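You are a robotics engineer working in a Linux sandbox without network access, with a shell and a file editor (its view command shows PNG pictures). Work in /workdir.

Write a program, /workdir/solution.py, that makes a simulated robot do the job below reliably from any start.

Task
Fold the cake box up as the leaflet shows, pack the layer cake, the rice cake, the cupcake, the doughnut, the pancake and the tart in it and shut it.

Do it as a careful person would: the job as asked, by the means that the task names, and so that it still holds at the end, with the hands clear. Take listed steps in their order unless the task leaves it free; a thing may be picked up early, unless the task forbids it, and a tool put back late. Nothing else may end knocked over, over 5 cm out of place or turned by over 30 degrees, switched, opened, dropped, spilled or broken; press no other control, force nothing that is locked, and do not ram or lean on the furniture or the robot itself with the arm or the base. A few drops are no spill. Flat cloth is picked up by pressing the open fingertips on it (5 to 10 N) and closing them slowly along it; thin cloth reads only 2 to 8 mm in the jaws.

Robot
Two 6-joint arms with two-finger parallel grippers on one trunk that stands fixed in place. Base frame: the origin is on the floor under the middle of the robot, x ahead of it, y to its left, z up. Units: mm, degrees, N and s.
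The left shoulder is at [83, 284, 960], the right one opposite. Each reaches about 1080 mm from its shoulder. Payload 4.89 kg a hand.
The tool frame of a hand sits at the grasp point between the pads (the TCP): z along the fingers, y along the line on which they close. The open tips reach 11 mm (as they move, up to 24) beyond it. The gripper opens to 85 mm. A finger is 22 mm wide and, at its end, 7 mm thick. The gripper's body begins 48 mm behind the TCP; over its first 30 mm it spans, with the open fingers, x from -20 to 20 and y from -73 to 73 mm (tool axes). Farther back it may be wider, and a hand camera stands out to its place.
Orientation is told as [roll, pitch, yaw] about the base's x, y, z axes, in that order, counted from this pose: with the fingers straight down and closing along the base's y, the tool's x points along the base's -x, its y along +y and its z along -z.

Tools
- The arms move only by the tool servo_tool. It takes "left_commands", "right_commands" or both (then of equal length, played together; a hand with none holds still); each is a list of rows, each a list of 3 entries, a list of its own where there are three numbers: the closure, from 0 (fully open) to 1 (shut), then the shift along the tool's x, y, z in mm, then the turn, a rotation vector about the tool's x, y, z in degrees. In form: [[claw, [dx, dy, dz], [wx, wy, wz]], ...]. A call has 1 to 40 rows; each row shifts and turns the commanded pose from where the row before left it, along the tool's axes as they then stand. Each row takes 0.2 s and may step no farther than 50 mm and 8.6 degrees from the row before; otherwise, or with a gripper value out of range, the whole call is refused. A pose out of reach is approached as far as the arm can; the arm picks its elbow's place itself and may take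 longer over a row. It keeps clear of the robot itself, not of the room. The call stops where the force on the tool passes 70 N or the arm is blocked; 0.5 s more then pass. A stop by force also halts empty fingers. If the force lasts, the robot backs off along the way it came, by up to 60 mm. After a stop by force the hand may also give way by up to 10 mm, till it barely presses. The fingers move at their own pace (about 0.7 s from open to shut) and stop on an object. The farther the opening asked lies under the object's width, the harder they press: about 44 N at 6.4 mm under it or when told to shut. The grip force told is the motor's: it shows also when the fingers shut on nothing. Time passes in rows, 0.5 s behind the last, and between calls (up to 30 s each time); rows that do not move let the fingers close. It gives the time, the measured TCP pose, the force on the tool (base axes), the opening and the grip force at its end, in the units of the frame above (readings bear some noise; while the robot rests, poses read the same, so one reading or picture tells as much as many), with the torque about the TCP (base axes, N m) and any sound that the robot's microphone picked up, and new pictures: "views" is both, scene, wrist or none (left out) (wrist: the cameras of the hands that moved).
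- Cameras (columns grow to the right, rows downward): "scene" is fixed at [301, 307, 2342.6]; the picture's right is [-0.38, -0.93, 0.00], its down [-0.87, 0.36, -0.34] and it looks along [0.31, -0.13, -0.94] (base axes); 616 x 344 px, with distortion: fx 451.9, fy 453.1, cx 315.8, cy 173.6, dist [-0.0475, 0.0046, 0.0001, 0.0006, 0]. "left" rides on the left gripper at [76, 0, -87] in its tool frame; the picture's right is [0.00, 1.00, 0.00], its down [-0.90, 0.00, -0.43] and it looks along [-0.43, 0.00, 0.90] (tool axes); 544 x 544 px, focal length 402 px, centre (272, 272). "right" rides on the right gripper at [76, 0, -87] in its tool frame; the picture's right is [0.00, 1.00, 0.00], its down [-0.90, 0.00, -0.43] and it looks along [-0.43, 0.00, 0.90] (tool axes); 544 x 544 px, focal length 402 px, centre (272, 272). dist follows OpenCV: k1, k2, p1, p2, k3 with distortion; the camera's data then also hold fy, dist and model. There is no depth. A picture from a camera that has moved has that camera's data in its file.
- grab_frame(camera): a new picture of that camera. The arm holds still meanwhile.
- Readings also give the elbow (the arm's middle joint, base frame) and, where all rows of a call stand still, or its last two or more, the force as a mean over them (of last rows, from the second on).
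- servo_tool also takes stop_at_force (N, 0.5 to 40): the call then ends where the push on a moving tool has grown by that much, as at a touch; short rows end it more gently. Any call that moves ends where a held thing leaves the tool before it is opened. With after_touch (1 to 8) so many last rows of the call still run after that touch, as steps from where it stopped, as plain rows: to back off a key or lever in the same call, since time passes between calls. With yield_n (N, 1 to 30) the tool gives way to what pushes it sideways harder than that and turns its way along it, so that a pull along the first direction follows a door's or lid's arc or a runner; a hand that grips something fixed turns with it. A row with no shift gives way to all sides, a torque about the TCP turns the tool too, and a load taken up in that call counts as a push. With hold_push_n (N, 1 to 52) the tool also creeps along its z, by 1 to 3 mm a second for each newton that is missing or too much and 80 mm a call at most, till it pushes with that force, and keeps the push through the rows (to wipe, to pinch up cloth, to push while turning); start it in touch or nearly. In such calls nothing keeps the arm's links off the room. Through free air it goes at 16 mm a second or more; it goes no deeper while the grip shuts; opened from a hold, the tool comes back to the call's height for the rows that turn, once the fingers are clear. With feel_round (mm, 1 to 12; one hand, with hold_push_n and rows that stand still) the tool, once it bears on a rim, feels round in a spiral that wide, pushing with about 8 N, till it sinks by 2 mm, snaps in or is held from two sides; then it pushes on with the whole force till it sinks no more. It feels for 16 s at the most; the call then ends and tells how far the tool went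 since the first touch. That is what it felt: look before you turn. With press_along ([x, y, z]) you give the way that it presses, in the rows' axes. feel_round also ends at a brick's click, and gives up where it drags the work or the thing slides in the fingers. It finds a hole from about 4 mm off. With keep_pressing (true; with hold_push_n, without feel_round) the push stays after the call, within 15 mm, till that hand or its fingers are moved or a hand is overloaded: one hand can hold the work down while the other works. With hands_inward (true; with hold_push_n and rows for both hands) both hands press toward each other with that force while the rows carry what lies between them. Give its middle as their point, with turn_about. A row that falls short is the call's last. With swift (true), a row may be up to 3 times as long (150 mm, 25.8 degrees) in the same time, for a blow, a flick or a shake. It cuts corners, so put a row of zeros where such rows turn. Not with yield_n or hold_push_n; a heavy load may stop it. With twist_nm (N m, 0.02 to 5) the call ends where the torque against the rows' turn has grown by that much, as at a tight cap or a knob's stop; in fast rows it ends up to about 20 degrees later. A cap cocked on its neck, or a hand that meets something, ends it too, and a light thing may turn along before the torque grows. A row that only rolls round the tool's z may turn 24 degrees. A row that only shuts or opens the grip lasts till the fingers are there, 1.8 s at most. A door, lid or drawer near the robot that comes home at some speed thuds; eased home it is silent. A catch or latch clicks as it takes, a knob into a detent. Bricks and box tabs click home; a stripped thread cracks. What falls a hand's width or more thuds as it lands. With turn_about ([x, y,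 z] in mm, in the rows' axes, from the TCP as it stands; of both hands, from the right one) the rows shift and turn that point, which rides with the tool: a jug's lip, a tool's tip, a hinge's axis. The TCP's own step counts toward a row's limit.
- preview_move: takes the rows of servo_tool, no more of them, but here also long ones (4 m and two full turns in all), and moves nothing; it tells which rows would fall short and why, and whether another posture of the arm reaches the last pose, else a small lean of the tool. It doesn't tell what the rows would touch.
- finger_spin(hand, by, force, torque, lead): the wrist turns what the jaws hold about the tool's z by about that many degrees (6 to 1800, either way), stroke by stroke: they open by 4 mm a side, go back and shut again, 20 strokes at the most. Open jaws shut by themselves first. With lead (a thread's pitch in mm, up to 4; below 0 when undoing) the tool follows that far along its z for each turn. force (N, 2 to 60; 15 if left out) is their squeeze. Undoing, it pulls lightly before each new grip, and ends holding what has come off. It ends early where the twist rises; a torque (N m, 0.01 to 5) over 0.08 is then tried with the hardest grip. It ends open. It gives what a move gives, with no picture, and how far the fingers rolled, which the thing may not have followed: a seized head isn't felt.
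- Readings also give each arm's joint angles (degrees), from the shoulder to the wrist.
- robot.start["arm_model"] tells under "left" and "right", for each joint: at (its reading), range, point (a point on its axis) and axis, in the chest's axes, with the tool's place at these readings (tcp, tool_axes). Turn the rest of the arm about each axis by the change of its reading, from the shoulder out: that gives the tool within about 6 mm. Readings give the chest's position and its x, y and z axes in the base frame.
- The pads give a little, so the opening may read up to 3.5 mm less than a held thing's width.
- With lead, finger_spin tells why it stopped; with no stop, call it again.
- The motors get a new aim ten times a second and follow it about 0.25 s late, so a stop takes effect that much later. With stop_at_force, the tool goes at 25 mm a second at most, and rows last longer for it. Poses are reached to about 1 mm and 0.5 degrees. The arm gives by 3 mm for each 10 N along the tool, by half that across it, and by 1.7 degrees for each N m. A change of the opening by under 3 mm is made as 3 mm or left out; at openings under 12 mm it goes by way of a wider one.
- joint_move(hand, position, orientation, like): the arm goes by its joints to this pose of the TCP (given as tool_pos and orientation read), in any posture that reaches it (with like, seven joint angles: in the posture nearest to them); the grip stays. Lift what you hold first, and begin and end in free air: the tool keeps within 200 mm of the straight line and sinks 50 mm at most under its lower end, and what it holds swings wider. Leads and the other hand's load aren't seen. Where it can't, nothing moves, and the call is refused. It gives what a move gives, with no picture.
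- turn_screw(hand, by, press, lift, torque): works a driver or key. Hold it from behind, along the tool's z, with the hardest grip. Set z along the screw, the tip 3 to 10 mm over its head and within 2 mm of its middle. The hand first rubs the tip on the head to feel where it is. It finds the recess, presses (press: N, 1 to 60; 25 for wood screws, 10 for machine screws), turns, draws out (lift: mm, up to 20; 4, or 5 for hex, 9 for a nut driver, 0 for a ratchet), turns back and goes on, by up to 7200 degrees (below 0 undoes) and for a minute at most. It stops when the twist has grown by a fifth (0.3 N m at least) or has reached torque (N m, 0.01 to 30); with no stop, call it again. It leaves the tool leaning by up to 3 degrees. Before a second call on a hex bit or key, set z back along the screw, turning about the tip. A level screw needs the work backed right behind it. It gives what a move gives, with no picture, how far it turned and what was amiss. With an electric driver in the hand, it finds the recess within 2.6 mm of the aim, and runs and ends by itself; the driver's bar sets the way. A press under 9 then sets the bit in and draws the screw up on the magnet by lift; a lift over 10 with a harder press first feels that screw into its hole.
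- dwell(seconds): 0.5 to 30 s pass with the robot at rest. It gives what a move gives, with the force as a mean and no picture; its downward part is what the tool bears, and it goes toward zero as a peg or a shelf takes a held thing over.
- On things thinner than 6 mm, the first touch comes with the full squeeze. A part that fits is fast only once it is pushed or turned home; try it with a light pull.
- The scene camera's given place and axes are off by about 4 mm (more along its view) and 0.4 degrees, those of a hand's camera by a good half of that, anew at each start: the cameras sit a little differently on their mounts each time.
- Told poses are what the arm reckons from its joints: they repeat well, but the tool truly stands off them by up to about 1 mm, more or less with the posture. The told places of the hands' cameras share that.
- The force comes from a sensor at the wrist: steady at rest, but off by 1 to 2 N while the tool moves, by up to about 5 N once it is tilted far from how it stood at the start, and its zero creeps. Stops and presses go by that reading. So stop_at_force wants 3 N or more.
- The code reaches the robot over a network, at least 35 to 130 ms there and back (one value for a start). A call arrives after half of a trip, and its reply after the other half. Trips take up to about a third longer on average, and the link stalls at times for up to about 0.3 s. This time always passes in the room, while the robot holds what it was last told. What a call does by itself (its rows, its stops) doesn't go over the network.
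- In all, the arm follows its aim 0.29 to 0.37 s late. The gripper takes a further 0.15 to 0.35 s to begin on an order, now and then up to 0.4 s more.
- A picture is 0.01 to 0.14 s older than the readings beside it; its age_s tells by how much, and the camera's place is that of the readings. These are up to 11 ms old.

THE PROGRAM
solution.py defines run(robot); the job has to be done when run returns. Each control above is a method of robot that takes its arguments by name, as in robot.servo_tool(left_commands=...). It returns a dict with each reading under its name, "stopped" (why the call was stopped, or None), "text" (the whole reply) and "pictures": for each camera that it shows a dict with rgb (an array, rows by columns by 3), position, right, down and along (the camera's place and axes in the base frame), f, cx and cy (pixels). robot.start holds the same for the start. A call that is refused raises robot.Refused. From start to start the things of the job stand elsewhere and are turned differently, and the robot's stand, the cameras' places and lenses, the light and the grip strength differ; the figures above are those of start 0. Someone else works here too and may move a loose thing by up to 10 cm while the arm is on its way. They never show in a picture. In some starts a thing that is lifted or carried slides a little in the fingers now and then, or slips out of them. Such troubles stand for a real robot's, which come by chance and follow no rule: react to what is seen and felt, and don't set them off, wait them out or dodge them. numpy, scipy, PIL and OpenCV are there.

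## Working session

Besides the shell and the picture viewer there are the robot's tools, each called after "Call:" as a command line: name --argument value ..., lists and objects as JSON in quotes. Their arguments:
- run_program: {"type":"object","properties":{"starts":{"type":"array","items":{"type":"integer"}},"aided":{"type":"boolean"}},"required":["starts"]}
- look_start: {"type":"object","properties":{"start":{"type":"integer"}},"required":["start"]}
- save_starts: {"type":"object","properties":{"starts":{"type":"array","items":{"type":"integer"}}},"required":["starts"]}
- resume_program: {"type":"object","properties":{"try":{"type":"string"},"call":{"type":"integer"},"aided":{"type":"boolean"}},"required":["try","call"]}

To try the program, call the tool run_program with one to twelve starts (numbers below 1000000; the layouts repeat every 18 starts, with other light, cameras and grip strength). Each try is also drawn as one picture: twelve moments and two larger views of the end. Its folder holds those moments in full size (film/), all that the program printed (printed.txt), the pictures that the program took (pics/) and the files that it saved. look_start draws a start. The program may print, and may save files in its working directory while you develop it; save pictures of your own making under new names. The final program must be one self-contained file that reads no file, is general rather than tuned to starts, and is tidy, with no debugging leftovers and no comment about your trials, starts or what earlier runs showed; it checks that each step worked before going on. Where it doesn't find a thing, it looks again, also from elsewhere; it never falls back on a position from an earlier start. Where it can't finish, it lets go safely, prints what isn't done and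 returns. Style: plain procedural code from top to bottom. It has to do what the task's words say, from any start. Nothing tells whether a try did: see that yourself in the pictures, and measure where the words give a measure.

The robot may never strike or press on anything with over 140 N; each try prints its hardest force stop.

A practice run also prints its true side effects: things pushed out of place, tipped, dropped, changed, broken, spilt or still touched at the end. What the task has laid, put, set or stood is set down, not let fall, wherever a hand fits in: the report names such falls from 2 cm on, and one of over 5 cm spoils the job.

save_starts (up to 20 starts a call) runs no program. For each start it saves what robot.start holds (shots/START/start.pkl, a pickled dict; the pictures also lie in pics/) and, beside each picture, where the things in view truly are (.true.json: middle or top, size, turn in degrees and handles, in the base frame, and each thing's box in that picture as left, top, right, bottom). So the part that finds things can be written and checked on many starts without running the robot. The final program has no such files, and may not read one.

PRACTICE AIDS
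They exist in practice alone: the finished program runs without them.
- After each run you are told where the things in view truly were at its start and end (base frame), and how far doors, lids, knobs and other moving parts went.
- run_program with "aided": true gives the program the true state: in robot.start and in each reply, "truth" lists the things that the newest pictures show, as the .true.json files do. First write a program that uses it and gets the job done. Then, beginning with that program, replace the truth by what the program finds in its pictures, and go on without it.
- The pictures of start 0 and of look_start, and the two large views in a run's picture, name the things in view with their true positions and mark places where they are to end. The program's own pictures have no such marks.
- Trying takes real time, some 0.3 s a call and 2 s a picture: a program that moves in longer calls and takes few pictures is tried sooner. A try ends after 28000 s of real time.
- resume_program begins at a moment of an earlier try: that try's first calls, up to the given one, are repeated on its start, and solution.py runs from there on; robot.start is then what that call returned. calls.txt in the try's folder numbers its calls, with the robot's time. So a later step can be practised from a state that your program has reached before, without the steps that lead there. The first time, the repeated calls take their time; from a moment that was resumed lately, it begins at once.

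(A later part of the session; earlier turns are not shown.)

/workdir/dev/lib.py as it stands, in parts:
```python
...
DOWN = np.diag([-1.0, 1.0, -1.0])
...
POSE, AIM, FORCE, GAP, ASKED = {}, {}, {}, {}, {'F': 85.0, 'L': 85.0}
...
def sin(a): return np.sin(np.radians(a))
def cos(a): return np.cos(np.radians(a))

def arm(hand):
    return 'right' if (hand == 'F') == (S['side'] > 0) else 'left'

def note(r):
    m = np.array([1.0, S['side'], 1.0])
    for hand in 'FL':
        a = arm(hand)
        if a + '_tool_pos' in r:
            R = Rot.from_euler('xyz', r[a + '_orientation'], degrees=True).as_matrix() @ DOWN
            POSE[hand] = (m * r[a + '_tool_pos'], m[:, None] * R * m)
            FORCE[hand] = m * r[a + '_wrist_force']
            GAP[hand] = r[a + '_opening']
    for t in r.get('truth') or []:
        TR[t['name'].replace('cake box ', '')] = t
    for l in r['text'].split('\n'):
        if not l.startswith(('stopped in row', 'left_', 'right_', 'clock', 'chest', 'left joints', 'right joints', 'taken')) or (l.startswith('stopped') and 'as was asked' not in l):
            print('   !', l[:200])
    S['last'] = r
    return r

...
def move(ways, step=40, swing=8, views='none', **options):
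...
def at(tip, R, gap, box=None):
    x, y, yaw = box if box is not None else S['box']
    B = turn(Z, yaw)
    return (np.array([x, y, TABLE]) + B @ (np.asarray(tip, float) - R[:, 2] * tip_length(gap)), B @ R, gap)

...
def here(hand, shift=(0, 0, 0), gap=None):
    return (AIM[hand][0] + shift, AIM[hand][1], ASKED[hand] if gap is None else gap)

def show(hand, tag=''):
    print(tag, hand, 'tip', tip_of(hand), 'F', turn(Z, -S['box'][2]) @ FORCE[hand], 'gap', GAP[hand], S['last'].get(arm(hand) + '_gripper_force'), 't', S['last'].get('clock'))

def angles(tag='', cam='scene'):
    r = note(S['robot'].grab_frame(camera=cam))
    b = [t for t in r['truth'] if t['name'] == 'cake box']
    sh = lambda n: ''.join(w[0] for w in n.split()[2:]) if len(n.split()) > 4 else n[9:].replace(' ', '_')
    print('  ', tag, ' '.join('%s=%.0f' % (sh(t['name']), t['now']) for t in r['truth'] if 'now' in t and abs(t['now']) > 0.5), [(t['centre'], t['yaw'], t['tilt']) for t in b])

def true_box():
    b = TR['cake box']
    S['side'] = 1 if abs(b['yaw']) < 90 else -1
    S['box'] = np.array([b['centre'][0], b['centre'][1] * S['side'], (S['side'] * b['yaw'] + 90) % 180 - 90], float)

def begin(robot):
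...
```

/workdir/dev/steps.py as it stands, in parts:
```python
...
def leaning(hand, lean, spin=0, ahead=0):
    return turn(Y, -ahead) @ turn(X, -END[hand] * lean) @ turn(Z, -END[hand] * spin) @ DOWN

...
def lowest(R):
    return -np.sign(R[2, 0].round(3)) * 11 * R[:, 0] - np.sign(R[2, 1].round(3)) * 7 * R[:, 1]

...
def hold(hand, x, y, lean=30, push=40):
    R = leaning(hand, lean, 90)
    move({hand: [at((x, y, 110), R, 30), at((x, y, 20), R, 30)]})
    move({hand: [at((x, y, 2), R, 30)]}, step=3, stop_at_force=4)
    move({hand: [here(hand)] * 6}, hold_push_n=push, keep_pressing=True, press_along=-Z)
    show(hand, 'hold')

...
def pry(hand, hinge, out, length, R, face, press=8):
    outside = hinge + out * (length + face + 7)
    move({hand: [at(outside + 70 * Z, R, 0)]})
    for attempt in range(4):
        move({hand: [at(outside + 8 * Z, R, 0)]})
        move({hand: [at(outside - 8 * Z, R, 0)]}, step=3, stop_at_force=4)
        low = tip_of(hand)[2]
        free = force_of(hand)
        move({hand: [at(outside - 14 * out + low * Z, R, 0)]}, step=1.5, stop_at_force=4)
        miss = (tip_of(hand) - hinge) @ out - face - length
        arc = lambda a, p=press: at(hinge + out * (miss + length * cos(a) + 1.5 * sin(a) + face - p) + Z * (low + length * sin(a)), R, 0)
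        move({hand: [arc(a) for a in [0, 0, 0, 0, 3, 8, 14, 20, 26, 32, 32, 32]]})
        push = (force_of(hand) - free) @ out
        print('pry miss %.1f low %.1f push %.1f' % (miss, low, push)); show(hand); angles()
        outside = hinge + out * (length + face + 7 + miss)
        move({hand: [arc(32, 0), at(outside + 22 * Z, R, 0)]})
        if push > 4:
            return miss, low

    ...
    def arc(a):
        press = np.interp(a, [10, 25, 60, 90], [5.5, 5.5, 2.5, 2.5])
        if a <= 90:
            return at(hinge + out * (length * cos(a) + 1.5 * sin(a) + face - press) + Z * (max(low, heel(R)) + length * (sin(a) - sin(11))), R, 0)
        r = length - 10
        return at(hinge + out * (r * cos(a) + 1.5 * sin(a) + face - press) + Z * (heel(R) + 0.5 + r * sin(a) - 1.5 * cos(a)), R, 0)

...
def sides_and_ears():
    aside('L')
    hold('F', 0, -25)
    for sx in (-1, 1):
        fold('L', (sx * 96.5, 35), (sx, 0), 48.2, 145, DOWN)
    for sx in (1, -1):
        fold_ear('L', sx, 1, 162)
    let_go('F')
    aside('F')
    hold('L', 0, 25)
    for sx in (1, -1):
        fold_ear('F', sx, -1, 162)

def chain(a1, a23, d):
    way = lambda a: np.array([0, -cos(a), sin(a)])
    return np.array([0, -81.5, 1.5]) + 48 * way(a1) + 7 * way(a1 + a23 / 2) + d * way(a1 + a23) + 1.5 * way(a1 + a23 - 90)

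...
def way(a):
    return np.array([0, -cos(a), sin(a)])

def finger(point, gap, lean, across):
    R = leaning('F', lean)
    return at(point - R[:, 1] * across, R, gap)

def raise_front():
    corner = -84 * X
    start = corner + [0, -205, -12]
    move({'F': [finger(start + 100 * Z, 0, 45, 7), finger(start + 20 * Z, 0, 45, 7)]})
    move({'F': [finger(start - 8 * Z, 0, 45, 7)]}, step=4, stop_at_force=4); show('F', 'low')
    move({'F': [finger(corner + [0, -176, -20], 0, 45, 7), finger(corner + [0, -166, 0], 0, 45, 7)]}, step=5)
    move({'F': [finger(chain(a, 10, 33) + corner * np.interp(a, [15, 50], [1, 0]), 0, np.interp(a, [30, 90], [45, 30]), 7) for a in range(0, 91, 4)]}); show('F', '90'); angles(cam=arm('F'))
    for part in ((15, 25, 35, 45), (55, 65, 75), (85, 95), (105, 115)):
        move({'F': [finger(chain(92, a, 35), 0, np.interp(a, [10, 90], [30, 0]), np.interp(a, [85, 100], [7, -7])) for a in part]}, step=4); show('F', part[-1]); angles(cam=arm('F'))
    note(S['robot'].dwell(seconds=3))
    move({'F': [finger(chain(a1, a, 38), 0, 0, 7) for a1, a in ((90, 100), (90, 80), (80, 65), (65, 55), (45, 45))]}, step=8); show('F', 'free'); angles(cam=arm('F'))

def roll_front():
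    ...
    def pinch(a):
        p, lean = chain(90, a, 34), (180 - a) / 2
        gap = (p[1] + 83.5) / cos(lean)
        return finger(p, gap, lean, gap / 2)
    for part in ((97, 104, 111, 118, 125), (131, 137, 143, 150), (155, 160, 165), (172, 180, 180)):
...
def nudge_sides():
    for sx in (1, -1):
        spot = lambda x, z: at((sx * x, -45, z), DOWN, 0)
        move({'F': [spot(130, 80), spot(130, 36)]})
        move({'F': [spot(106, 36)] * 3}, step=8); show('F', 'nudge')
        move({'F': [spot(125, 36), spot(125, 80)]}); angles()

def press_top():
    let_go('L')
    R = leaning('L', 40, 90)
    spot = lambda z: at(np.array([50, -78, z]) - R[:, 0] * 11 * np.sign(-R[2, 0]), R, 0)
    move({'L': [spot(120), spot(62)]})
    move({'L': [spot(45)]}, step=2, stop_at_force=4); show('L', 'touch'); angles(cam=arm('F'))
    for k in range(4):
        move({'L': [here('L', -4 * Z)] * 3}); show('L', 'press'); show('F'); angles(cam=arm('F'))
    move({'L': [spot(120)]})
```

```bash
cd /workdir
python3 - <<'E'
s=open('dev/steps.py').read()
s=s.replace("corner = -84 * X","corner = -93 * X")
s=s.replace("finger(corner + [0, -166, 0], 0, 45, 7)]}, step=5)","finger(corner + [0, -166, 0], 0, 45, 7)]}, step=5, stop_at_force=15); show('F', 'under')")
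s=s.replace("gap = (p[1] + 83.5) / cos(lean)","gap = (p[1] + 83.5) / cos(lean) - np.interp(a, [160, 180], [0, 3])")
s=s.replace("return finger(p, gap, lean, gap / 2)","return finger(p, gap, lean, (p[1] + 83.5) / cos(lean) / 2)")
s+='''
def table_edge():
    for y in (-250, -150):
        move({'F': [at((-125, y, 80), DOWN, 0)], }); move({'F': [at((-125, y, -15), DOWN, 0)]}, stop_at_force=5)
        move({'F': [at((-40, y, -15), DOWN, 0)]}, step=4, stop_at_force=4); show('F', 'edge'); print(POSE['F'][0] + 11 * X)
        move({'F': [at((-125, y, -15), DOWN, 0), at((-125, y, 80), DOWN, 0)]})
'''
open('dev/steps.py','w').write(s)
s=open('dev/lib.py').read()
s=s.replace("'right joints', 'taken'","'right joints', 'taken', 'stops so far'")
open('dev/lib.py','w').write(s)
E
cat > dev/run1.py <<'E'

def run(robot):
    begin(robot)
    nudge_sides()
    table_edge()
    raise_front()
    roll_front()
    for k in range(4):
        move({'F': [here('F', -3 * Z)] * 3}); show('F', 'down'); angles(cam=arm('F'))
    move({'F': [here('F', 12 * Z, gap=30)] * 4}); angles('open')
    move({'F': [here('F', (0, 0, 100))]}, views='both'); angles('up')
E
cat dev/lib.py dev/steps.py dev/run1.py > solution.py
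```

```text
(no output)
```

Call:
resume_program --try "runs/015_start0" --call 75 --aided true

```text
start 0: the program ran to its end; ended at 237 s after 57 calls; force stops 0; side effects: kuih box is still touched; picture: runs/020_start0/film.png
truly, at the start (base frame, mm): cake box middle [842.0, 8.0, 741.0], turned 17.0 degrees; layer cake middle [879.0, 631.0, 765.0], turned 155.0 degrees; cake box inside top [841.0, 10.0, 743.0], turned 17.0 degrees; rice cake middle [758.0, -331.0, 765.0], turned -52.0 degrees; cupcake middle [831.0, 561.0, 767.0], turned 143.0 degrees; doughnut middle [833.0, -290.0, 760.0], turned -64.0 degrees; pancake middle [782.0, 491.0, 761.0], turned 158.0 degrees; tart middle [908.0, -250.0, 761.0], turned -49.0 degrees; cake box lid flap middle [751.0, 297.0, 741.0], turned to 0.0 degrees (shut 90.0, open 0.0); cake box left lid wing middle [674.0, 175.0, 741.0], turned to 0.0 degrees (shut 90.0, open 0.0); cake box lid middle [780.0, 205.0, 741.0], turned to 0.0 degrees (shut 90.0, open 0.0); leaf board middle [831.0, 561.0, 745.0], turned 148.0 degrees; cake box right lid wing middle [885.0, 241.0, 741.0], turned to 0.0 degrees (shut 90.0, open 0.0); cake box left back ear middle [695.0, 72.0, 741.0], turned to 0.0 degrees (shut 90.0, open 0.0); cake box back wall middle [810.0, 109.0, 741.0], turned to -0.0 degrees (shut 90.0, open 0.0)
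truly, at the end (base frame, mm): cake box middle [666.0, 5.0, 741.0], turned 2.0 degrees; layer cake middle [879.0, 631.0, 765.0], turned 155.0 degrees; cake box inside top [666.0, 7.0, 743.0], turned 2.0 degrees; rice cake middle [758.0, -331.0, 765.0], turned -52.0 degrees; cupcake middle [831.0, 561.0, 767.0], turned 143.0 degrees; doughnut middle [833.0, -290.0, 760.0], turned -64.0 degrees; pancake middle [782.0, 491.0, 761.0], turned 158.0 degrees; tart middle [908.0, -250.0, 761.0], turned -49.0 degrees; cake box back wall middle [663.0, 111.0, 742.0], turned to 0.0 degrees (shut 90.0, open 0.0); cake box right back ear middle [736.0, 88.0, 769.0], turned to 85.5 degrees (shut 90.0, open 0.0); cake box inner wall middle [668.0, -85.0, 796.0], turned to 69.3 degrees (shut 90.0, open 0.0); cake box left back ear middle [590.0, 86.0, 769.0], turned to 80.4 degrees (shut 90.0, open 0.0); cake box wall top middle [669.0, -106.0, 783.0], turned to 33.5 degrees (shut 90.0, open 0.0); cake box right side middle [765.0, 8.0, 765.0], turned to 82.7 degrees (shut 90.0, open 0.0); cake box left side middle [566.0, 2.0, 765.0], turned to 82.7 degrees (shut 90.0, open 0.0); cake box front wall middle [668.0, -91.0, 761.0], turned to 52.1 degrees (shut 90.0, open 0.0)
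truly, parts that move: cake box lid flap turns from 90 (shut) to 0 (open) degrees: 0 at the start, 0 to 0 on the way, 0 at the end; cake box left lid wing turns from 90 (shut) to 0 (open) degrees: 0 at the start, 0 to 0 on the way, 0 at the end; cake box lid turns from 90 (shut) to 0 (open) degrees: 0 at the start, 0 to 0 on the way, -0 at the end; cake box right lid wing turns from 90 (shut) to 0 (open) degrees: 0 at the start, 0 to 0 on the way, 0 at the end; cake box left back ear turns from 90 (shut) to 0 (open) degrees: 0 at the start, 0 to 80.4 on the way, 80.4 at the end; cake box back wall turns from 90 (shut) to 0 (open) degrees: -0 at the start, -0 to -0 on the way, 0 at the end; cake box left front ear turns from 90 (shut) to 0 (open) degrees: 84.6 at the start, 84.6 to 109.1 on the way, 89.5 at the end; cake box right back ear turns from 90 (shut) to 0 (open) degrees: 85.5 at the start, 85.5 to 85.5 on the way, 85.5 at the end
 200.1
    inner_wall=38 wall_top=51 front_wall=92 rbe=86 lbe=80 lfe=102 rfe=102 [([665.0, 5.0, 741.0], 2.0, 0)]
115 F tip [  0.2 -36.2  46.7] F [-1.2 -3.4 13.5] gap 0.0 35.5 t 201.8
    inner_wall=66 wall_top=37 front_wall=91 rbe=86 lbe=80 lfe=99 rfe=99 [([665.0, 5.0, 741.0], 2.0, 0)]
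free F tip [  -1.6 -127.3   80.1] F [ 0.1  0.2 -0.9] gap 0.0 34.9 t 209.4
    inner_wall=36 wall_top=26 rbe=86 lbe=80 front_wall=52 right_side=83 left_side=83 [([665.0, 5.0, 741.0], 2.0, 0)]
straddle F tip [  0.1 -62.8  37.4] F [-1.  -2.8  0.9] gap 56.9 0.5 t 216.4
    wall_top=40 inner_wall=50 front_wall=87 lfe=90 rfe=90 rbe=86 lbe=80 [([665.0, 5.0, 741.0], 2.0, 0)]
   ! stopped in row 5 (right hand): the held thing left the tool; the commanded pose is now the measured one
125 F tip [ -0.2 -64.1  26.1] F [0.2 1.3 2. ] gap 42.5 1.5 t 220.5
    wall_top=42 inner_wall=81 front_wall=87 lfe=89 rfe=89 rbe=86 lbe=80 [([665.0, 5.0, 741.0], 2.0, 0)]
150 F tip [ -0.  -68.2  22.9] F [-1.4  4.   9.7] gap 30.2 14.1 t 222.1
    wall_top=39 inner_wall=102 front_wall=88 lfe=89 rfe=89 rbe=86 lbe=80 [([666.0, 5.0, 741.0], 2.0, 0)]
   ! stopped in row 3 (right hand): the held thing left the tool; the commanded pose is now the measured one
165 F tip [ -0.1 -73.4  17.8] F [ 1.  -2.7  1.5] gap 19.1 6.3 t 226.0
    wall_top=48 inner_wall=113 front_wall=89 lfe=90 rfe=90 rbe=86 lbe=80 [([666.0, 5.0, 741.0], 2.0, 0)]
180 F tip [  0.2 -77.8  16.2] F [ 1.4 -2.   0.5] gap 9.7 14.4 t 227.6
    wall_top=57 inner_wall=122 front_wall=91 lfe=90 rfe=90 rbe=86 lbe=80 [([666.0, 5.0, 741.0], 2.0, 0)]
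down F tip [  0.2 -77.9  15.9] F [-0.3 -2.7  7.6] gap 9.4 8.5 t 229.7
    inner_wall=120 wall_top=60 front_wall=90 lfe=90 rfe=90 rbe=86 lbe=80 [([666.0, 5.0, 741.0], 2.0, 0)]
down F tip [  0.7 -78.3  14.5] F [-1.  -3.2 10.9] gap 9.4 8.5 t 231.2
    inner_wall=119 wall_top=60 front_wall=90 lfe=90 rfe=90 rbe=86 lbe=80 [([666.0, 5.0, 741.0], 2.0, 0)]
down F tip [  0.9 -77.9  11.9] F [-0.7 -3.5 11. ] gap 9.4 9.1 t 232.6
    inner_wall=119 front_wall=90 wall_top=60 lfe=90 rfe=90 rbe=86 lbe=80 [([666.0, 5.0, 741.0], 2.0, 0)]
down F tip [  0.9 -78.    8.5] F [ 1.4 -3.6 11.6] gap 9.4 9.7 t 234.0
    inner_wall=119 front_wall=90 wall_top=60 lfe=90 rfe=90 rbe=86 lbe=80 [([666.0, 5.0, 741.0], 2.0, 0)]
   open inner_wall=110 wall_top=49 front_wall=89 lfe=90 rfe=90 rbe=86 lbe=80 [([666.0, 5.0, 741.0], 2.0, 0)]
   up rbe=86 inner_wall=69 lbe=80 wall_top=34 right_side=83 left_side=83 front_wall=52 [([666.0, 5.0, 741.0], 2.0, 0)]
```

```bash
cd /workdir && head -22 runs/020_start0/printed.txt; ls runs/020_start0/pics | grep png | tr '\n' ' '; sed -n 76,140p runs/020_start0/calls.txt | tr '\n' ';'
```

```text
nudge F tip [107.7 -44.6  36. ] F [ 7.1  0.3 -0.5] gap 0.0 33.4 t 152.2
    rbe=86 lbe=80 right_side=83 rfe=84 left_side=77 lfe=85 [([664.0, 5.0, 741.0], 2.0, 0)]
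nudge F tip [-107.7  -44.7   36. ] F [-6.  -0.9  1.7] gap 0.0 33.6 t 158.1
    rbe=86 lbe=80 left_side=83 lfe=85 right_side=83 rfe=84 [([664.0, 5.0, 741.0], 2.0, 0)]
edge F tip [ -84.2 -249.8  -15.7] F [ 0.1  0.8 -0.5] gap 0.0 35.1 t 169.2
[ 599.6 -247.6  748. ]
edge F tip [-103.4 -150.   -14.7] F [ 0.2  0.7 -0.6] gap 0.0 35.8 t 179.1
[ 576.9 -148.5  749. ]
low F tip [ -93.3 -210.2  -24.6] F [-1.2 -2.  -0.6] gap 0.0 35.3 t 185.1
under F tip [ -93.7 -171.7   -5. ] F [-1.  -3.6 -2.7] gap 0.0 35.5 t 188.0
90 F tip [ -1.3 -86.7  86.3] F [-1.5 -2.3 -0.1] gap 0.0 35.1 t 193.3
    inner_wall=6 wall_top=7 front_wall=86 rbe=86 lbe=80 right_side=82 lfe=89 [([665.0, 5.0, 741.0], 2.0, 0)]
45 F tip [ -1.  -60.5  81. ] F [-0.1 -3.4  3.3] gap 0.0 35.4 t 196.0
    inner_wall=13 wall_top=23 front_wall=93 rbe=86 lbe=80 lfe=109 right_side=81 [([665.0, 5.0, 741.0], 2.0, 0)]
75 F tip [ -0.7 -48.6  66.3] F [ 1.  -0.7  3.8] gap 0.0 35.0 t 198.0
    inner_wall=13 wall_top=53 front_wall=92 rbe=86 lbe=80 lfe=105 rfe=105 [([665.0, 5.0, 741.0], 2.0, 0)]
95 F tip [ -0.5 -39.   55. ] F [ 1.6 -3.6  6.4] gap 0.0 34.0 t 200.1
    inner_wall=38 wall_top=51 front_wall=92 rbe=86 lbe=80 lfe=102 rfe=102 [([665.0, 5.0, 741.0], 2.0, 0)]
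115 F tip [  0.2 -36.2  46.7] F [-1.2 -3.4 13.5] gap 0.0 35.5 t 201.8
    inner_wall=66 wall_top=37 front_wall=91 rbe=86 lbe=80 lfe=99 rfe=99 [([665.0, 5.0, 741.0], 2.0, 0)]
free F tip [  -1.6 -127.3   80.1] F [ 0.1  0.2 -0.9] gap 0.0 34.9 t 209.4
    inner_wall=36 wall_top=26 rbe=86 lbe=80 front_wall=52 right_side=83 left_side=83 [([665.0, 5.0, 741.0], 2.0, 0)]
099_scene.png 103_scene.png 107_scene.png 123_right.png 125_right.png 127_right.png 129_right.png 131_right.png 135_right.png 139_right.png 142_right.png 144_right.png 147_right.png 149_right.png 152_right.png 154_right.png 156_right.png 158_right.png 160_scene.png 161_right.png 161_scene.png 162_scene.png 76 150.5 s servo_tool;77 152.2 s servo_tool;78 153.6 s servo_tool;79 153.6 s grab_frame;80 156.2 s servo_tool;81 158.1 s servo_tool;82 159.4 s servo_tool;83 159.5 s grab_frame;84 161.5 s servo_tool;85 166.0 s servo_tool;86 169.2 s servo_tool;87 170.9 s servo_tool;88 172.4 s servo_tool;89 176.9 s servo_tool;90 179.1 s servo_tool;91 180.6 s servo_tool;92 182.9 s servo_tool;93 185.1 s servo_tool;94 188.0 s servo_tool;95 193.3 s servo_tool;96 193.4 s grab_frame;97 196.0 s servo_tool;98 196.1 s grab_frame;99 198.0 s servo_tool;100 198.1 s grab_frame;101 200.1 s servo_tool;102 200.2 s grab_frame;103 201.8 s servo_tool;104 201.9 s grab_frame;105 205.5 s dwell;106 209.4 s servo_tool;107 209.5 s grab_frame;108 211.8 s servo_tool;109 216.4 s servo_tool;110 216.5 s grab_frame;111 218.7 s servo_tool;112 220.5 s servo_tool;113 220.6 s grab_frame;114 222.1 s servo_tool;115 222.2 s grab_frame;116 224.0 s servo_tool;117 226.0 s servo_tool;118 226.1 s grab_frame;119 227.6 s servo_tool;120 227.7 s grab_frame;121 229.7 s servo_tool;122 229.8 s grab_frame;123 231.2 s servo_tool;124 231.3 s grab_frame;125 232.6 s servo_tool;126 232.7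 s grab_frame;127 234.0 s servo_tool;128 234.1 s grab_frame;129 235.7 s servo_tool;130 235.8 s grab_frame;131 237.1 s servo_tool;132 237.2 s grab_frame;
```

```bash
cd /workdir && python3 -c "
from PIL import Image
fs=['131','142','149','158']
im=Image.new('RGB',(1088,1088))
for i,f in enumerate(fs): im.paste(Image.open(f'runs/020_start0/pics/{f}_right.png'),(544*(i%2),544*(i//2)))
im.save('pics/m.png')"
```

```text
(no output)
```

View /workdir/pics/m.png

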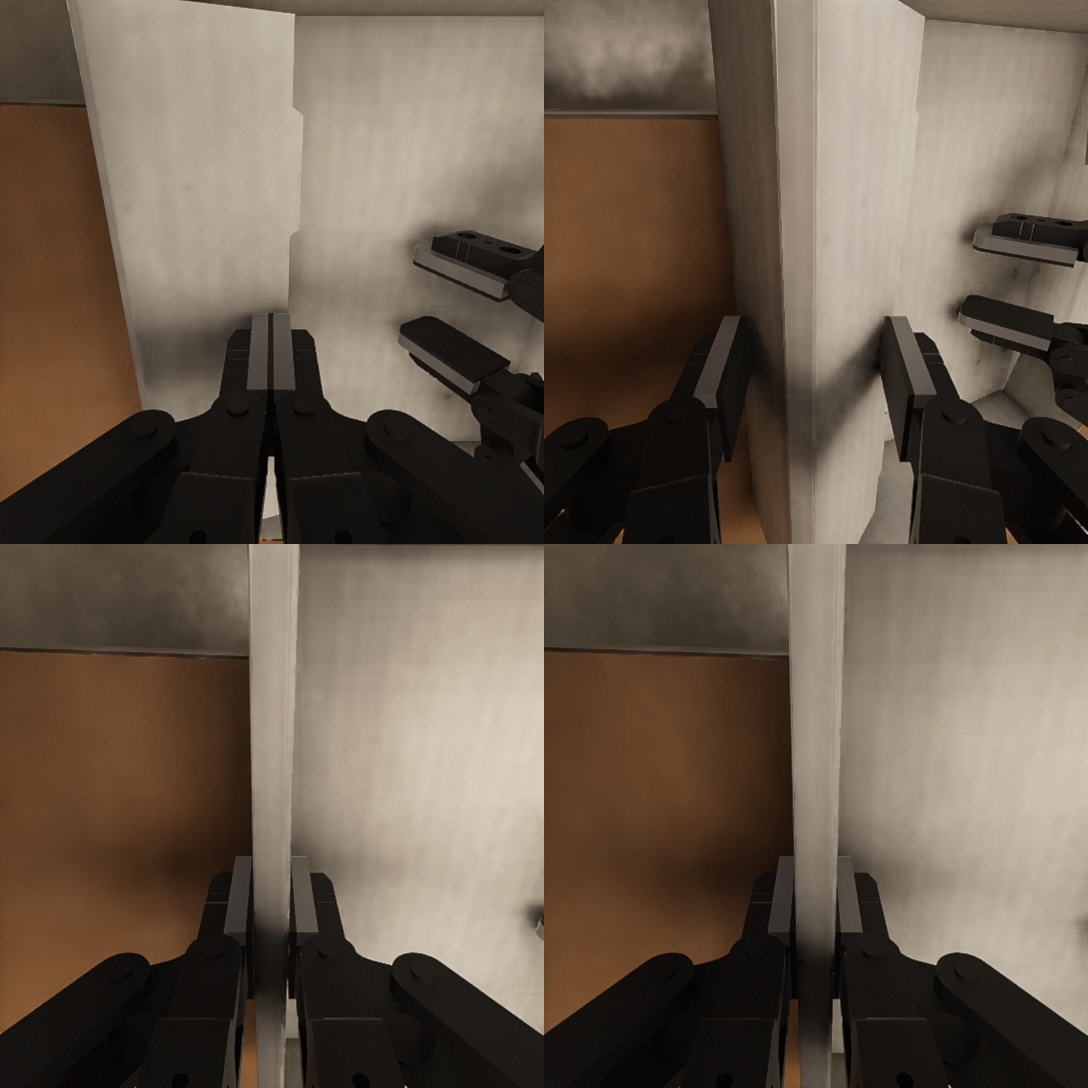

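```bash
cd /workdir && python3 - <<'E'
s=open('dev/steps.py').read()
a=s.index('def press_top'); b=s.index('def table_edge')
s=s[:a]+'''def press_top():
    move({'L': [here('L', (0, 0, 25)), here('L', (0, 20, 60))]})
    R = leaning('L', 40, 0)
    spot = lambda z, back=0: at(np.array([58, -76, z]) - lowest(R) - back * R[:, 2], R, 0)
    move({'L': [spot(60, 60)]}); show('L', 'near')
    move({'L': [spot(60)]}, step=5, stop_at_force=6); show('L', 'over')
    move({'L': [spot(45)]}, step=2, stop_at_force=4); show('L', 'touch'); angles(cam=arm('F'))
    for k in range(5):
        move({'L': [here('L', -3 * Z)] * 3}); show('L', 'press'); show('F'); angles(cam=arm('F'))
    move({'L': [spot(60), spot(60, 100)]}, views='wrist')

'''+s[b:]
open('dev/steps.py','w').write(s)
E
cat > dev/run1.py <<'E'

def run(robot):
    begin(robot)
    ASKED['F'] = 7.5
    press_top()
    angles(cam=arm('F'))
    move({'F': [here('F', gap=30)] * 4}); angles('open')
    move({'F': [here('F', (0, 0, 100))]}, views='both'); angles('up')
E
cat dev/lib.py dev/steps.py dev/run1.py > solution.py
```

```text
(no output)
```

Call:
resume_program --try "runs/020_start0" --call 119 --aided true

```text
start 0: the program ran to its end; ended at 251 s after 21 calls; force stops 0; side effects: kuih box front is still touched; kuih box inner is still touched; picture: runs/021_start0/film.png
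truly, at the start (base frame, mm): cake box middle [842.0, 8.0, 741.0], turned 17.0 degrees; layer cake middle [879.0, 631.0, 765.0], turned 155.0 degrees; cake box inside top [841.0, 10.0, 743.0], turned 17.0 degrees; rice cake middle [758.0, -331.0, 765.0], turned -52.0 degrees; cupcake middle [831.0, 561.0, 767.0], turned 143.0 degrees; doughnut middle [833.0, -290.0, 760.0], turned -64.0 degrees; pancake middle [782.0, 491.0, 761.0], turned 158.0 degrees; tart middle [908.0, -250.0, 761.0], turned -49.0 degrees; cake box lid flap middle [751.0, 297.0, 741.0], turned to 0.0 degrees (shut 90.0, open 0.0); cake box left lid wing middle [674.0, 175.0, 741.0], turned to 0.0 degrees (shut 90.0, open 0.0); cake box lid middle [780.0, 205.0, 741.0], turned to 0.0 degrees (shut 90.0, open 0.0); leaf board middle [831.0, 561.0, 745.0], turned 148.0 degrees; cake box right lid wing middle [885.0, 241.0, 741.0], turned to 0.0 degrees (shut 90.0, open 0.0); cake box left back ear middle [695.0, 72.0, 741.0], turned to 0.0 degrees (shut 90.0, open 0.0); cake box back wall middle [810.0, 109.0, 741.0], turned to -0.0 degrees (shut 90.0, open 0.0)
truly, at the end (base frame, mm): cake box middle [666.0, -14.0, 819.0], turned 1.0 degrees; layer cake middle [879.0, 631.0, 765.0], turned 155.0 degrees; cake box inside top [666.0, -12.0, 820.0], turned 1.0 degrees; rice cake middle [758.0, -331.0, 765.0], turned -52.0 degrees; cupcake middle [831.0, 561.0, 767.0], turned 143.0 degrees; doughnut middle [833.0, -290.0, 760.0], turned -64.0 degrees; pancake middle [782.0, 491.0, 761.0], turned 158.0 degrees; tart middle [908.0, -250.0, 761.0], turned -49.0 degrees; cake box wall top middle [668.0, -79.0, 890.0], turned to 45.2 degrees (shut 90.0, open 0.0); cake box inner wall middle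 [668.0, -66.0, 870.0], turned to 97.4 degrees (shut 90.0, open 0.0); cake box front wall middle [668.0, -87.0, 864.0], turned to 86.6 degrees (shut 90.0, open 0.0); cake box right side middle [764.0, -5.0, 842.0], turned to 87.6 degrees (shut 90.0, open 0.0); cake box right front ear middle [736.0, -81.0, 864.0], turned to 89.3 degrees (shut 90.0, open 0.0); cake box right back ear middle [735.0, 72.0, 822.0], turned to 85.2 degrees (shut 90.0, open 0.0); cake box left side middle [569.0, -10.0, 842.0], turned to 87.6 degrees (shut 90.0, open 0.0); cake box back wall middle [664.0, 88.0, 791.0], turned to 1.2 degrees (shut 90.0, open 0.0)
truly, parts that move: cake box lid flap turns from 90 (shut) to 0 (open) degrees: 0 at the start, 0 to 0 on the way, 0 at the end; cake box left lid wing turns from 90 (shut) to 0 (open) degrees: 0 at the start, 0 to 0 on the way, 0 at the end; cake box lid turns from 90 (shut) to 0 (open) degrees: 0 at the start, 0 to 0 on the way, 0 at the end; cake box right lid wing turns from 90 (shut) to 0 (open) degrees: 0 at the start, 0 to 0 on the way, 0 at the end; cake box left back ear turns from 90 (shut) to 0 (open) degrees: 0 at the start, 0 to 80.4 on the way, 80.3 at the end; cake box back wall turns from 90 (shut) to 0 (open) degrees: -0 at the start, -0.1 to 1.2 on the way, 1.2 at the end; cake box left front ear turns from 90 (shut) to 0 (open) degrees: 84.6 at the start, 84.6 to 109.1 on the way, 89.4 at the end; cake box right back ear turns from 90 (shut) to 0 (open) degrees: 85.5 at the start, 85.2 to 85.5 on the way, 85.2 at the end
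near L tip [ 58.3 -43.  111. ] F [0.4 1.  0.1] gap 0.0 35.0 t 232.9
over L tip [ 58.8 -70.5  78.1] F [0.2 0.2 0.5] gap 0.0 35.1 t 235.8
touch L tip [ 58.3 -70.9  75. ] F [0.3 0.1 0.9] gap 0.0 35.5 t 237.4
    inner_wall=119 wall_top=60 front_wall=90 lfe=90 rfe=90 right_side=88 left_side=88 rbe=86 [([666.0, 6.0, 743.0], 2.0, 1)]
press L tip [ 58.1 -71.3  72.6] F [1.3 0.1 1. ] gap 0.0 35.8 t 238.8
 F tip [ -1.8 -77.8  16. ] F [-0.  -0.6 -0.2] gap 9.4 8.9 t 238.8
    inner_wall=119 wall_top=60 front_wall=90 lfe=90 rfe=90 right_side=88 left_side=88 rbe=86 [([666.0, 6.0, 743.0], 1.0, 1)]
press L tip [ 58.2 -70.9  69.4] F [1.  1.1 1.5] gap 0.0 35.2 t 240.2
 F tip [ -1.8 -77.7  16. ] F [-0.3 -0.7  2. ] gap 9.4 9.0 t 240.2
    inner_wall=119 wall_top=60 front_wall=90 rfe=90 lfe=90 right_side=88 left_side=88 rbe=86 [([666.0, 6.0, 743.0], 1.0, 1)]
press L tip [ 58.  -70.9  66.4] F [0.9 0.2 1. ] gap 0.0 35.2 t 241.7
 F tip [ -1.8 -77.7  16. ] F [ 0.2 -0.1 -0.4] gap 9.4 9.1 t 241.7
    inner_wall=119 wall_top=60 front_wall=90 rfe=90 lfe=90 right_side=88 left_side=88 rbe=86 [([666.0, 6.0, 743.0], 1.0, 1)]
press L tip [ 57.7 -71.5  63.8] F [0.2 1.1 1. ] gap 0.0 35.3 t 243.1
 F tip [ -1.8 -77.9  16. ] F [ 0.2 -1.2 -0.2] gap 9.4 9.2 t 243.1
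    inner_wall=119 wall_top=60 front_wall=90 rfe=90 lfe=90 right_side=88 left_side=88 rbe=86 [([666.0, 6.0, 743.0], 1.0, 1)]
press L tip [ 58.  -71.1  60.4] F [ 0.9 -0.   1.4] gap 0.0 35.5 t 244.6
 F tip [ -1.8 -77.7  16. ] F [-0.1 -0.9 -0.6] gap 9.4 9.2 t 244.6
    inner_wall=119 wall_top=60 front_wall=90 rfe=90 lfe=90 right_side=88 left_side=88 rbe=86 [([666.0, 6.0, 743.0], 1.0, 1)]
    inner_wall=119 wall_top=60 front_wall=90 lfe=90 rfe=90 left_side=88 right_side=88 lbe=80 [([666.0, 6.0, 742.0], 1.0, 1)]
   open inner_wall=102 wall_top=48 front_wall=88 rfe=89 left_side=88 right_side=88 rbe=85 lbe=80 [([666.0, -3.0, 741.0], 2.0, 0)]
   up wall_top=45 inner_wall=97 front_wall=87 right_side=88 rfe=89 rbe=85 left_side=88 back_wall=1 [([666.0, -14.0, 819.0], 1.0, 15)]
```

```bash
cd /workdir && python3 - <<'E'
s=open('dev/steps.py').read()
s=s.replace("""    move({'L': [spot(60)]}, step=5, stop_at_force=6); show('L', 'over')
    move({'L': [spot(45)]}, step=2, stop_at_force=4); show('L', 'touch'); angles(cam=arm('F'))
    for k in range(5):
        move({'L': [here('L', -3 * Z)] * 3}); show('L', 'press'); show('F'); angles(cam=arm('F'))
""","""    print(move({'L': [spot(62)]}, step=5, stop_at_force=6)['text'][:200]); show('L', 'over')
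    for z in (60, 54, 50, 46, 42, 38):
        move({'L': [spot(z)] * 3}, step=4); show('L', 'press'); angles(cam=arm('F'))
""")
open('dev/steps.py','w').write(s)
E
sed -i "s/move({'F': \[here('F', gap=30)\] \* 4}); angles('open')/move({'F': [here('F', gap=20)] * 4}); angles('open'); return/" dev/run1.py
cat dev/lib.py dev/steps.py dev/run1.py > solution.py
```

```text
(no output)
```

Call:
resume_program --try "runs/020_start0" --call 119 --aided true

```text
start 0: the program ran to its end; ended at 250 s after 19 calls; force stops 0; side effects: kuih box front is still touched; kuih box inner is still touched; picture: runs/022_start0/film.png
truly, at the start (base frame, mm): cake box middle [842.0, 8.0, 741.0], turned 17.0 degrees; layer cake middle [879.0, 631.0, 765.0], turned 155.0 degrees; cake box inside top [841.0, 10.0, 743.0], turned 17.0 degrees; rice cake middle [758.0, -331.0, 765.0], turned -52.0 degrees; cupcake middle [831.0, 561.0, 767.0], turned 143.0 degrees; doughnut middle [833.0, -290.0, 760.0], turned -64.0 degrees; pancake middle [782.0, 491.0, 761.0], turned 158.0 degrees; tart middle [908.0, -250.0, 761.0], turned -49.0 degrees; cake box lid flap middle [751.0, 297.0, 741.0], turned to 0.0 degrees (shut 90.0, open 0.0); cake box left lid wing middle [674.0, 175.0, 741.0], turned to 0.0 degrees (shut 90.0, open 0.0); cake box lid middle [780.0, 205.0, 741.0], turned to 0.0 degrees (shut 90.0, open 0.0); leaf board middle [831.0, 561.0, 745.0], turned 148.0 degrees; cake box right lid wing middle [885.0, 241.0, 741.0], turned to 0.0 degrees (shut 90.0, open 0.0); cake box left back ear middle [695.0, 72.0, 741.0], turned to 0.0 degrees (shut 90.0, open 0.0); cake box back wall middle [810.0, 109.0, 741.0], turned to -0.0 degrees (shut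 90.0, open 0.0)
truly, at the end (base frame, mm): cake box middle [666.0, 1.0, 742.0], turned 2.0 degrees; layer cake middle [879.0, 631.0, 765.0], turned 155.0 degrees; cake box inside top [666.0, 3.0, 743.0], turned 2.0 degrees; rice cake middle [758.0, -331.0, 765.0], turned -52.0 degrees; cupcake middle [831.0, 561.0, 767.0], turned 143.0 degrees; doughnut middle [833.0, -290.0, 760.0], turned -64.0 degrees; pancake middle [782.0, 491.0, 761.0], turned 158.0 degrees; tart middle [908.0, -250.0, 761.0], turned -49.0 degrees; cake box inner wall middle [668.0, -68.0, 771.0], turned to 110.1 degrees (shut 90.0, open 0.0); cake box wall top middle [668.0, -78.0, 792.0], turned to 51.5 degrees (shut 90.0, open 0.0); cake box front wall middle [668.0, -81.0, 766.0], turned to 89.0 degrees (shut 90.0, open 0.0); cake box right front ear middle [736.0, -75.0, 767.0], turned to 89.5 degrees (shut 90.0, open 0.0); cake box left side middle [568.0, -1.0, 766.0], turned to 87.8 degrees (shut 90.0, open 0.0); cake box right side middle [763.0, 4.0, 766.0], turned to 87.8 degrees (shut 90.0, open 0.0); cake box right back ear middle [734.0, 83.0, 767.0], turned to 85.4 degrees (shut 90.0, open 0.0); cake box left back ear middle [593.0, 82.0, 766.0], turned to 80.3 degrees (shut 90.0, open 0.0)
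truly, parts that move: cake box lid flap turns from 90 (shut) to 0 (open) degrees: 0 at the start, 0 to 0 on the way, 0 at the end; cake box left lid wing turns from 90 (shut) to 0 (open) degrees: 0 at the start, 0 to 0 on the way, 0 at the end; cake box lid turns from 90 (shut) to 0 (open) degrees: 0 at the start, 0 to 0 on the way, 0 at the end; cake box right lid wing turns from 90 (shut) to 0 (open) degrees: 0 at the start, 0 to 0 on the way, 0 at the end; cake box left back ear turns from 90 (shut) to 0 (open) degrees: 0 at the start, 0 to 80.4 on the way, 80.3 at the end; cake box back wall turns from 90 (shut) to 0 (open) degrees: -0 at the start, -0.3 to -0 on the way, -0 at the end; cake box wall top turns from 90 (shut) to 0 (open) degrees: 56.6 at the start, 51.5 to 60.9 on the way, 51.5 at the end; cake box inner wall turns from 90 (shut) to 0 (open) degrees: 122 at the start, 110.1 to 122 on the way, 110.1 at the end
near L tip [ 57.9 -42.9 110.5] F [0.4 0.9 0.3] gap 0.0 35.1 t 232.8
clock: 235.7
left_tool_pos: [726.7, -47.5, 837.5]
left_orientation: [-40.3, 0.0, 1.9]
left_wrist_force: [-0.2, -0.2, 0.6]
left_moment: [0.18, 0.0, -0.01]
left_opening: 0.0
left_gripper_force: 35.9
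lef
over L tip [ 58.8 -69.9  79.4] F [-0.2 -0.2  0.6] gap 0.0 35.9 t 235.7
press L tip [ 59.3 -77.3  69.8] F [ 0.7 12.6  9.7] gap 0.0 35.6 t 237.8
    inner_wall=119 wall_top=60 front_wall=90 rfe=90 right_side=88 left_side=88 rbe=86 lbe=80 [([667.0, 4.0, 744.0], 1.0, 2)]
press L tip [ 59.3 -77.4  63.3] F [ 0.7 12.2  7.8] gap 0.0 35.2 t 239.5
    inner_wall=119 wall_top=60 front_wall=90 rfe=90 right_side=88 left_side=88 rbe=86 lbe=80 [([667.0, 4.0, 744.0], 1.0, 2)]
press L tip [ 58.7 -77.8  59.1] F [ 0.7 12.6  8.8] gap 0.0 35.0 t 240.9
    inner_wall=119 wall_top=60 front_wall=90 rfe=90 right_side=88 left_side=88 rbe=86 lbe=80 [([667.0, 4.0, 744.0], 1.0, 2)]
press L tip [ 58.7 -77.6  54.6] F [ 1.  10.6  7.7] gap 0.0 35.5 t 242.3
    inner_wall=119 wall_top=60 front_wall=90 rfe=90 right_side=88 left_side=88 rbe=86 lbe=80 [([667.0, 4.0, 744.0], 1.0, 1)]
press L tip [ 58.7 -77.4  52.1] F [-0.  11.4  9.5] gap 0.0 33.9 t 243.8
    inner_wall=119 wall_top=60 front_wall=90 rfe=90 right_side=88 left_side=88 rbe=86 lbe=80 [([667.0, 4.0, 744.0], 1.0, 1)]
press L tip [ 58.7 -77.5  51.8] F [-0.9 11.7 16.1] gap 0.0 33.8 t 245.3
    inner_wall=119 wall_top=61 front_wall=90 rfe=90 right_side=88 left_side=88 rbe=86 lbe=80 [([667.0, 4.0, 743.0], 1.0, 1)]
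    inner_wall=119 wall_top=61 front_wall=90 rfe=90 left_side=88 right_side=88 lbe=80 [([666.0, 6.0, 742.0], 2.0, 0)]
   open inner_wall=110 wall_top=52 front_wall=89 rfe=90 left_side=88 right_side=88 rbe=85 lbe=80 [([666.0, 1.0, 742.0], 2.0, 0)]
```

```bash
cd /workdir && python3 - <<'E'
s=open('dev/steps.py').read()
s=s.replace("""        arc = lambda a, p=press: at(hinge + out * (miss + length * cos(a) + 1.5 * sin(a) + face - p) + Z * (low + length * sin(a)), R, 0)
        move({hand: [arc(a) for a in [0, 0, 0, 0, 3, 8, 14, 20, 26, 32, 32, 32]]})
""","""        arc = lambda a, p=press: at(hinge + out * (miss + length * cos(a) + 1.5 * sin(a) + face - p) + Z * (low - 2 + length * sin(a)), R, 0)
        move({hand: [arc(0, p) for p in np.linspace(0, press, 5)] + [arc(a) for a in [0, 0, 2, 4, 7, 10, 14, 20, 26, 32, 36, 36, 36]]})
""")
s=s.replace("move({hand: [arc(32, 0), at","move({hand: [arc(36, 0), at")
s=s.replace("48.2, 145, DOWN)","48.2, 164, DOWN)")
s=s.replace("(sx * 96.5, 35)","(sx * 96.5, 25)").replace("hold('F', 0, -25)","hold('F', 0, -20)")
s=s.replace("((15, 25, 35, 45), (55, 65, 75), (85, 95), (105, 115))","((15, 25, 35, 45), (55, 65, 75), (85, 95), (105, 115), (125,))")
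s=s.replace("finger(chain(92, a, 35), 0, np.interp(a, [10, 90], [30, 0]), np.interp(a, [85, 100], [7, -7]))","finger(chain(91, a, 32), 0, np.interp(a, [10, 90], [30, 0]), np.interp(a, [85, 100], [7, -7]))")
s=s.replace("""    return np.array([0, -81.5, 1.5]) + 48 * way(a1) + 7 * way(a1 + a23 / 2)""","""    return np.array([0, -81.5, 1.5]) + 48 * way(a1) + 7 * way(a1 + min(0.8 * a23, 90))""")
open('dev/steps.py','w').write(s)
E
cat > dev/run1.py <<'E'

def run(robot):
    begin(robot)
    sides_and_ears()
    true_box()
    raise_front()
    roll_front()
    move({'F': [here('F', gap=20)] * 4}); angles('open', cam=arm('F'))
E
cat dev/lib.py dev/steps.py dev/run1.py > solution.py
```

```text
(no output)
```

Call:
resume_program --try "runs/015_start0" --call 6 --aided true

```text
start 0: the program ran to its end; ended at 185 s after 90 calls; force stops 0; side effects: kuih box is still touched; kuih box front is still touched; kuih box inner is still touched; picture: runs/023_start0/film.png
truly, at the start (base frame, mm): cake box middle [842.0, 8.0, 741.0], turned 17.0 degrees; layer cake middle [879.0, 631.0, 765.0], turned 155.0 degrees; cake box inside top [841.0, 10.0, 743.0], turned 17.0 degrees; rice cake middle [758.0, -331.0, 765.0], turned -52.0 degrees; cupcake middle [831.0, 561.0, 767.0], turned 143.0 degrees; doughnut middle [833.0, -290.0, 760.0], turned -64.0 degrees; pancake middle [782.0, 491.0, 761.0], turned 158.0 degrees; tart middle [908.0, -250.0, 761.0], turned -49.0 degrees; cake box lid flap middle [751.0, 297.0, 741.0], turned to 0.0 degrees (shut 90.0, open 0.0); cake box left lid wing middle [674.0, 175.0, 741.0], turned to 0.0 degrees (shut 90.0, open 0.0); cake box lid middle [780.0, 205.0, 741.0], turned to 0.0 degrees (shut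 90.0, open 0.0); leaf board middle [831.0, 561.0, 745.0], turned 148.0 degrees; cake box right lid wing middle [885.0, 241.0, 741.0], turned to 0.0 degrees (shut 90.0, open 0.0); cake box left back ear middle [695.0, 72.0, 741.0], turned to 0.0 degrees (shut 90.0, open 0.0); cake box back wall middle [810.0, 109.0, 741.0], turned to -0.0 degrees (shut 90.0, open 0.0)
truly, at the end (base frame, mm): cake box middle [662.0, 20.0, 741.0], turned -5.0 degrees; layer cake middle [879.0, 631.0, 765.0], turned 155.0 degrees; cake box inside top [662.0, 21.0, 743.0], turned -5.0 degrees; rice cake middle [758.0, -331.0, 765.0], turned -52.0 degrees; cupcake middle [831.0, 561.0, 767.0], turned 143.0 degrees; doughnut middle [833.0, -290.0, 760.0], turned -64.0 degrees; pancake middle [782.0, 491.0, 761.0], turned 158.0 degrees; tart middle [908.0, -250.0, 761.0], turned -49.0 degrees; cake box wall top middle [655.0, -59.0, 789.0], turned to 97.4 degrees (shut 90.0, open 0.0); cake box inner wall middle [656.0, -47.0, 767.0], turned to 61.0 degrees (shut 90.0, open 0.0); cake box front wall middle [655.0, -62.0, 766.0], turned to 88.7 degrees (shut 90.0, open 0.0); cake box back wall middle [671.0, 125.0, 742.0], turned to 0.1 degrees (shut 90.0, open 0.0); cake box left back ear middle [591.0, 103.0, 772.0], turned to 91.6 degrees (shut 90.0, open 0.0); cake box right side middle [758.0, 12.0, 766.0], turned to 91.0 degrees (shut 90.0, open 0.0); cake box left side middle [559.0, 28.0, 765.0], turned to 73.8 degrees (shut 90.0, open 0.0); cake box right back ear middle [770.0, 116.0, 766.0], turned to -7.8 degrees (shut 90.0, open 0.0)
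truly, parts that move: cake box lid flap turns from 90 (shut) to 0 (open) degrees: 0 at the start, 0 to 0 on the way, 0 at the end; cake box left lid wing turns from 90 (shut) to 0 (open) degrees: 0 at the start, 0 to 0 on the way, 0 at the end; cake box lid turns from 90 (shut) to 0 (open) degrees: 0 at the start, -0.1 to 0 on the way, -0.1 at the end; cake box right lid wing turns from 90 (shut) to 0 (open) degrees: 0 at the start, 0 to 0 on the way, 0 at the end; cake box left back ear turns from 90 (shut) to 0 (open) degrees: 0 at the start, -70.2 to 172 on the way, 91.6 at the end; cake box back wall turns from 90 (shut) to 0 (open) degrees: -0 at the start, -0 to 0.5 on the way, 0.1 at the end; cake box right front ear turns from 90 (shut) to 0 (open) degrees: -0 at the start, -68.9 to 167.3 on the way, 89.6 at the end; cake box inner wall turns from 90 (shut) to 0 (open) degrees: 0 at the start, 0 to 61.1 on the way, 61 at the end
  3.8] gap 0.0 34.9 t 147.0
    inner_wall=12 wall_top=19 front_wall=95 lbe=92 right_side=82 left_side=74 rfe=140 [([661.0, 20.0, 741.0], -5.0, 0)]
75 F tip [ -0.3 -50.9  64.5] F [ 0.6 -1.6  4.9] gap 0.0 35.1 t 149.0
    inner_wall=13 wall_top=49 front_wall=96 lbe=92 rfe=136 right_side=80 left_side=73 [([661.0, 20.0, 741.0], -5.0, 0)]
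95 F tip [  0.7 -42.4  55.4] F [-0.2 -7.3 12. ] gap 0.0 34.9 t 151.0
    inner_wall=12 wall_top=67 front_wall=96 lbe=92 rfe=137 right_side=80 left_side=73 [([661.0, 20.0, 741.0], -5.0, 0)]
115 F tip [  0.8 -41.3  54.3] F [ -4.6 -15.5  36.2] gap 0.0 33.8 t 152.7
    inner_wall=12 wall_top=68 front_wall=96 lbe=92 rfe=139 right_side=81 left_side=73 [([661.0, 20.0, 741.0], -5.0, 0)]
125 F tip [  0.7 -41.9  53.5] F [ -6.5 -10.6  44.1] gap 0.0 34.2 t 153.9
    inner_wall=13 wall_top=69 front_wall=96 lbe=92 rfe=140 right_side=82 left_side=73 [([661.0, 20.0, 741.0], -5.0, 0)]
free F tip [  -0.5 -125.4   80.8] F [ 0.4  0.1 -0.4] gap 0.0 34.6 t 161.5
    inner_wall=2 wall_top=40 front_wall=54 lbe=92 right_side=84 left_side=74 rfe=88 [([661.0, 20.0, 741.0], -5.0, 0)]
straddle F tip [  0.  -63.   35.9] F [ 0.5 -6.4  2.7] gap 56.5 2.8 t 169.1
    wall_top=71 front_wall=91 inner_wall=11 rfe=99 lbe=92 right_side=86 left_side=74 [([661.0, 20.0, 741.0], -5.0, 0)]
   ! stopped in row 6 (right hand): the held thing left the tool; the commanded pose is now the measured one
   ! stopped in row 5 (right hand): the held thing left the tool; the commanded pose is now the measured one
   ! stopped in row 3 (right hand): the held thing left the tool; the commanded pose is now the measured one
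125 F tip [  0.2 -64.2  22.5] F [-0.4 -1.2  1.6] gap 42.8 1.2 t 177.0
    wall_top=97 front_wall=90 inner_wall=21 rfe=90 lbe=92 right_side=91 left_side=74 [([662.0, 20.0, 741.0], -5.0, 0)]
150 F tip [  0.2 -70.8  18.2] F [ 1.1 -1.1  2. ] gap 27.4 3.7 t 178.7
    wall_top=99 front_wall=90 inner_wall=48 rfe=90 lbe=92 right_side=91 left_side=74 [([662.0, 20.0, 741.0], -5.0, 0)]
165 F tip [  0.2 -73.4  17.7] F [1.1 1.6 3.9] gap 22.0 15.7 t 180.7
    wall_top=99 front_wall=90 inner_wall=58 rfe=90 lbe=92 right_side=91 left_side=74 [([662.0, 20.0, 741.0], -5.0, 0)]
180 F tip [  0.2 -74.2  19.1] F [0.2 6.5 6.2] gap 20.9 36.9 t 182.2
    wall_top=98 inner_wall=61 front_wall=89 rfe=90 lbe=92 right_side=91 left_side=74 [([662.0, 20.0, 741.0], -5.0, 0)]
   open wall_top=97 inner_wall=61 front_wall=89 rfe=90 lbe=92 right_side=91 left_side=74 [([662.0, 20.0, 741.0], -5.0, 0)]
```

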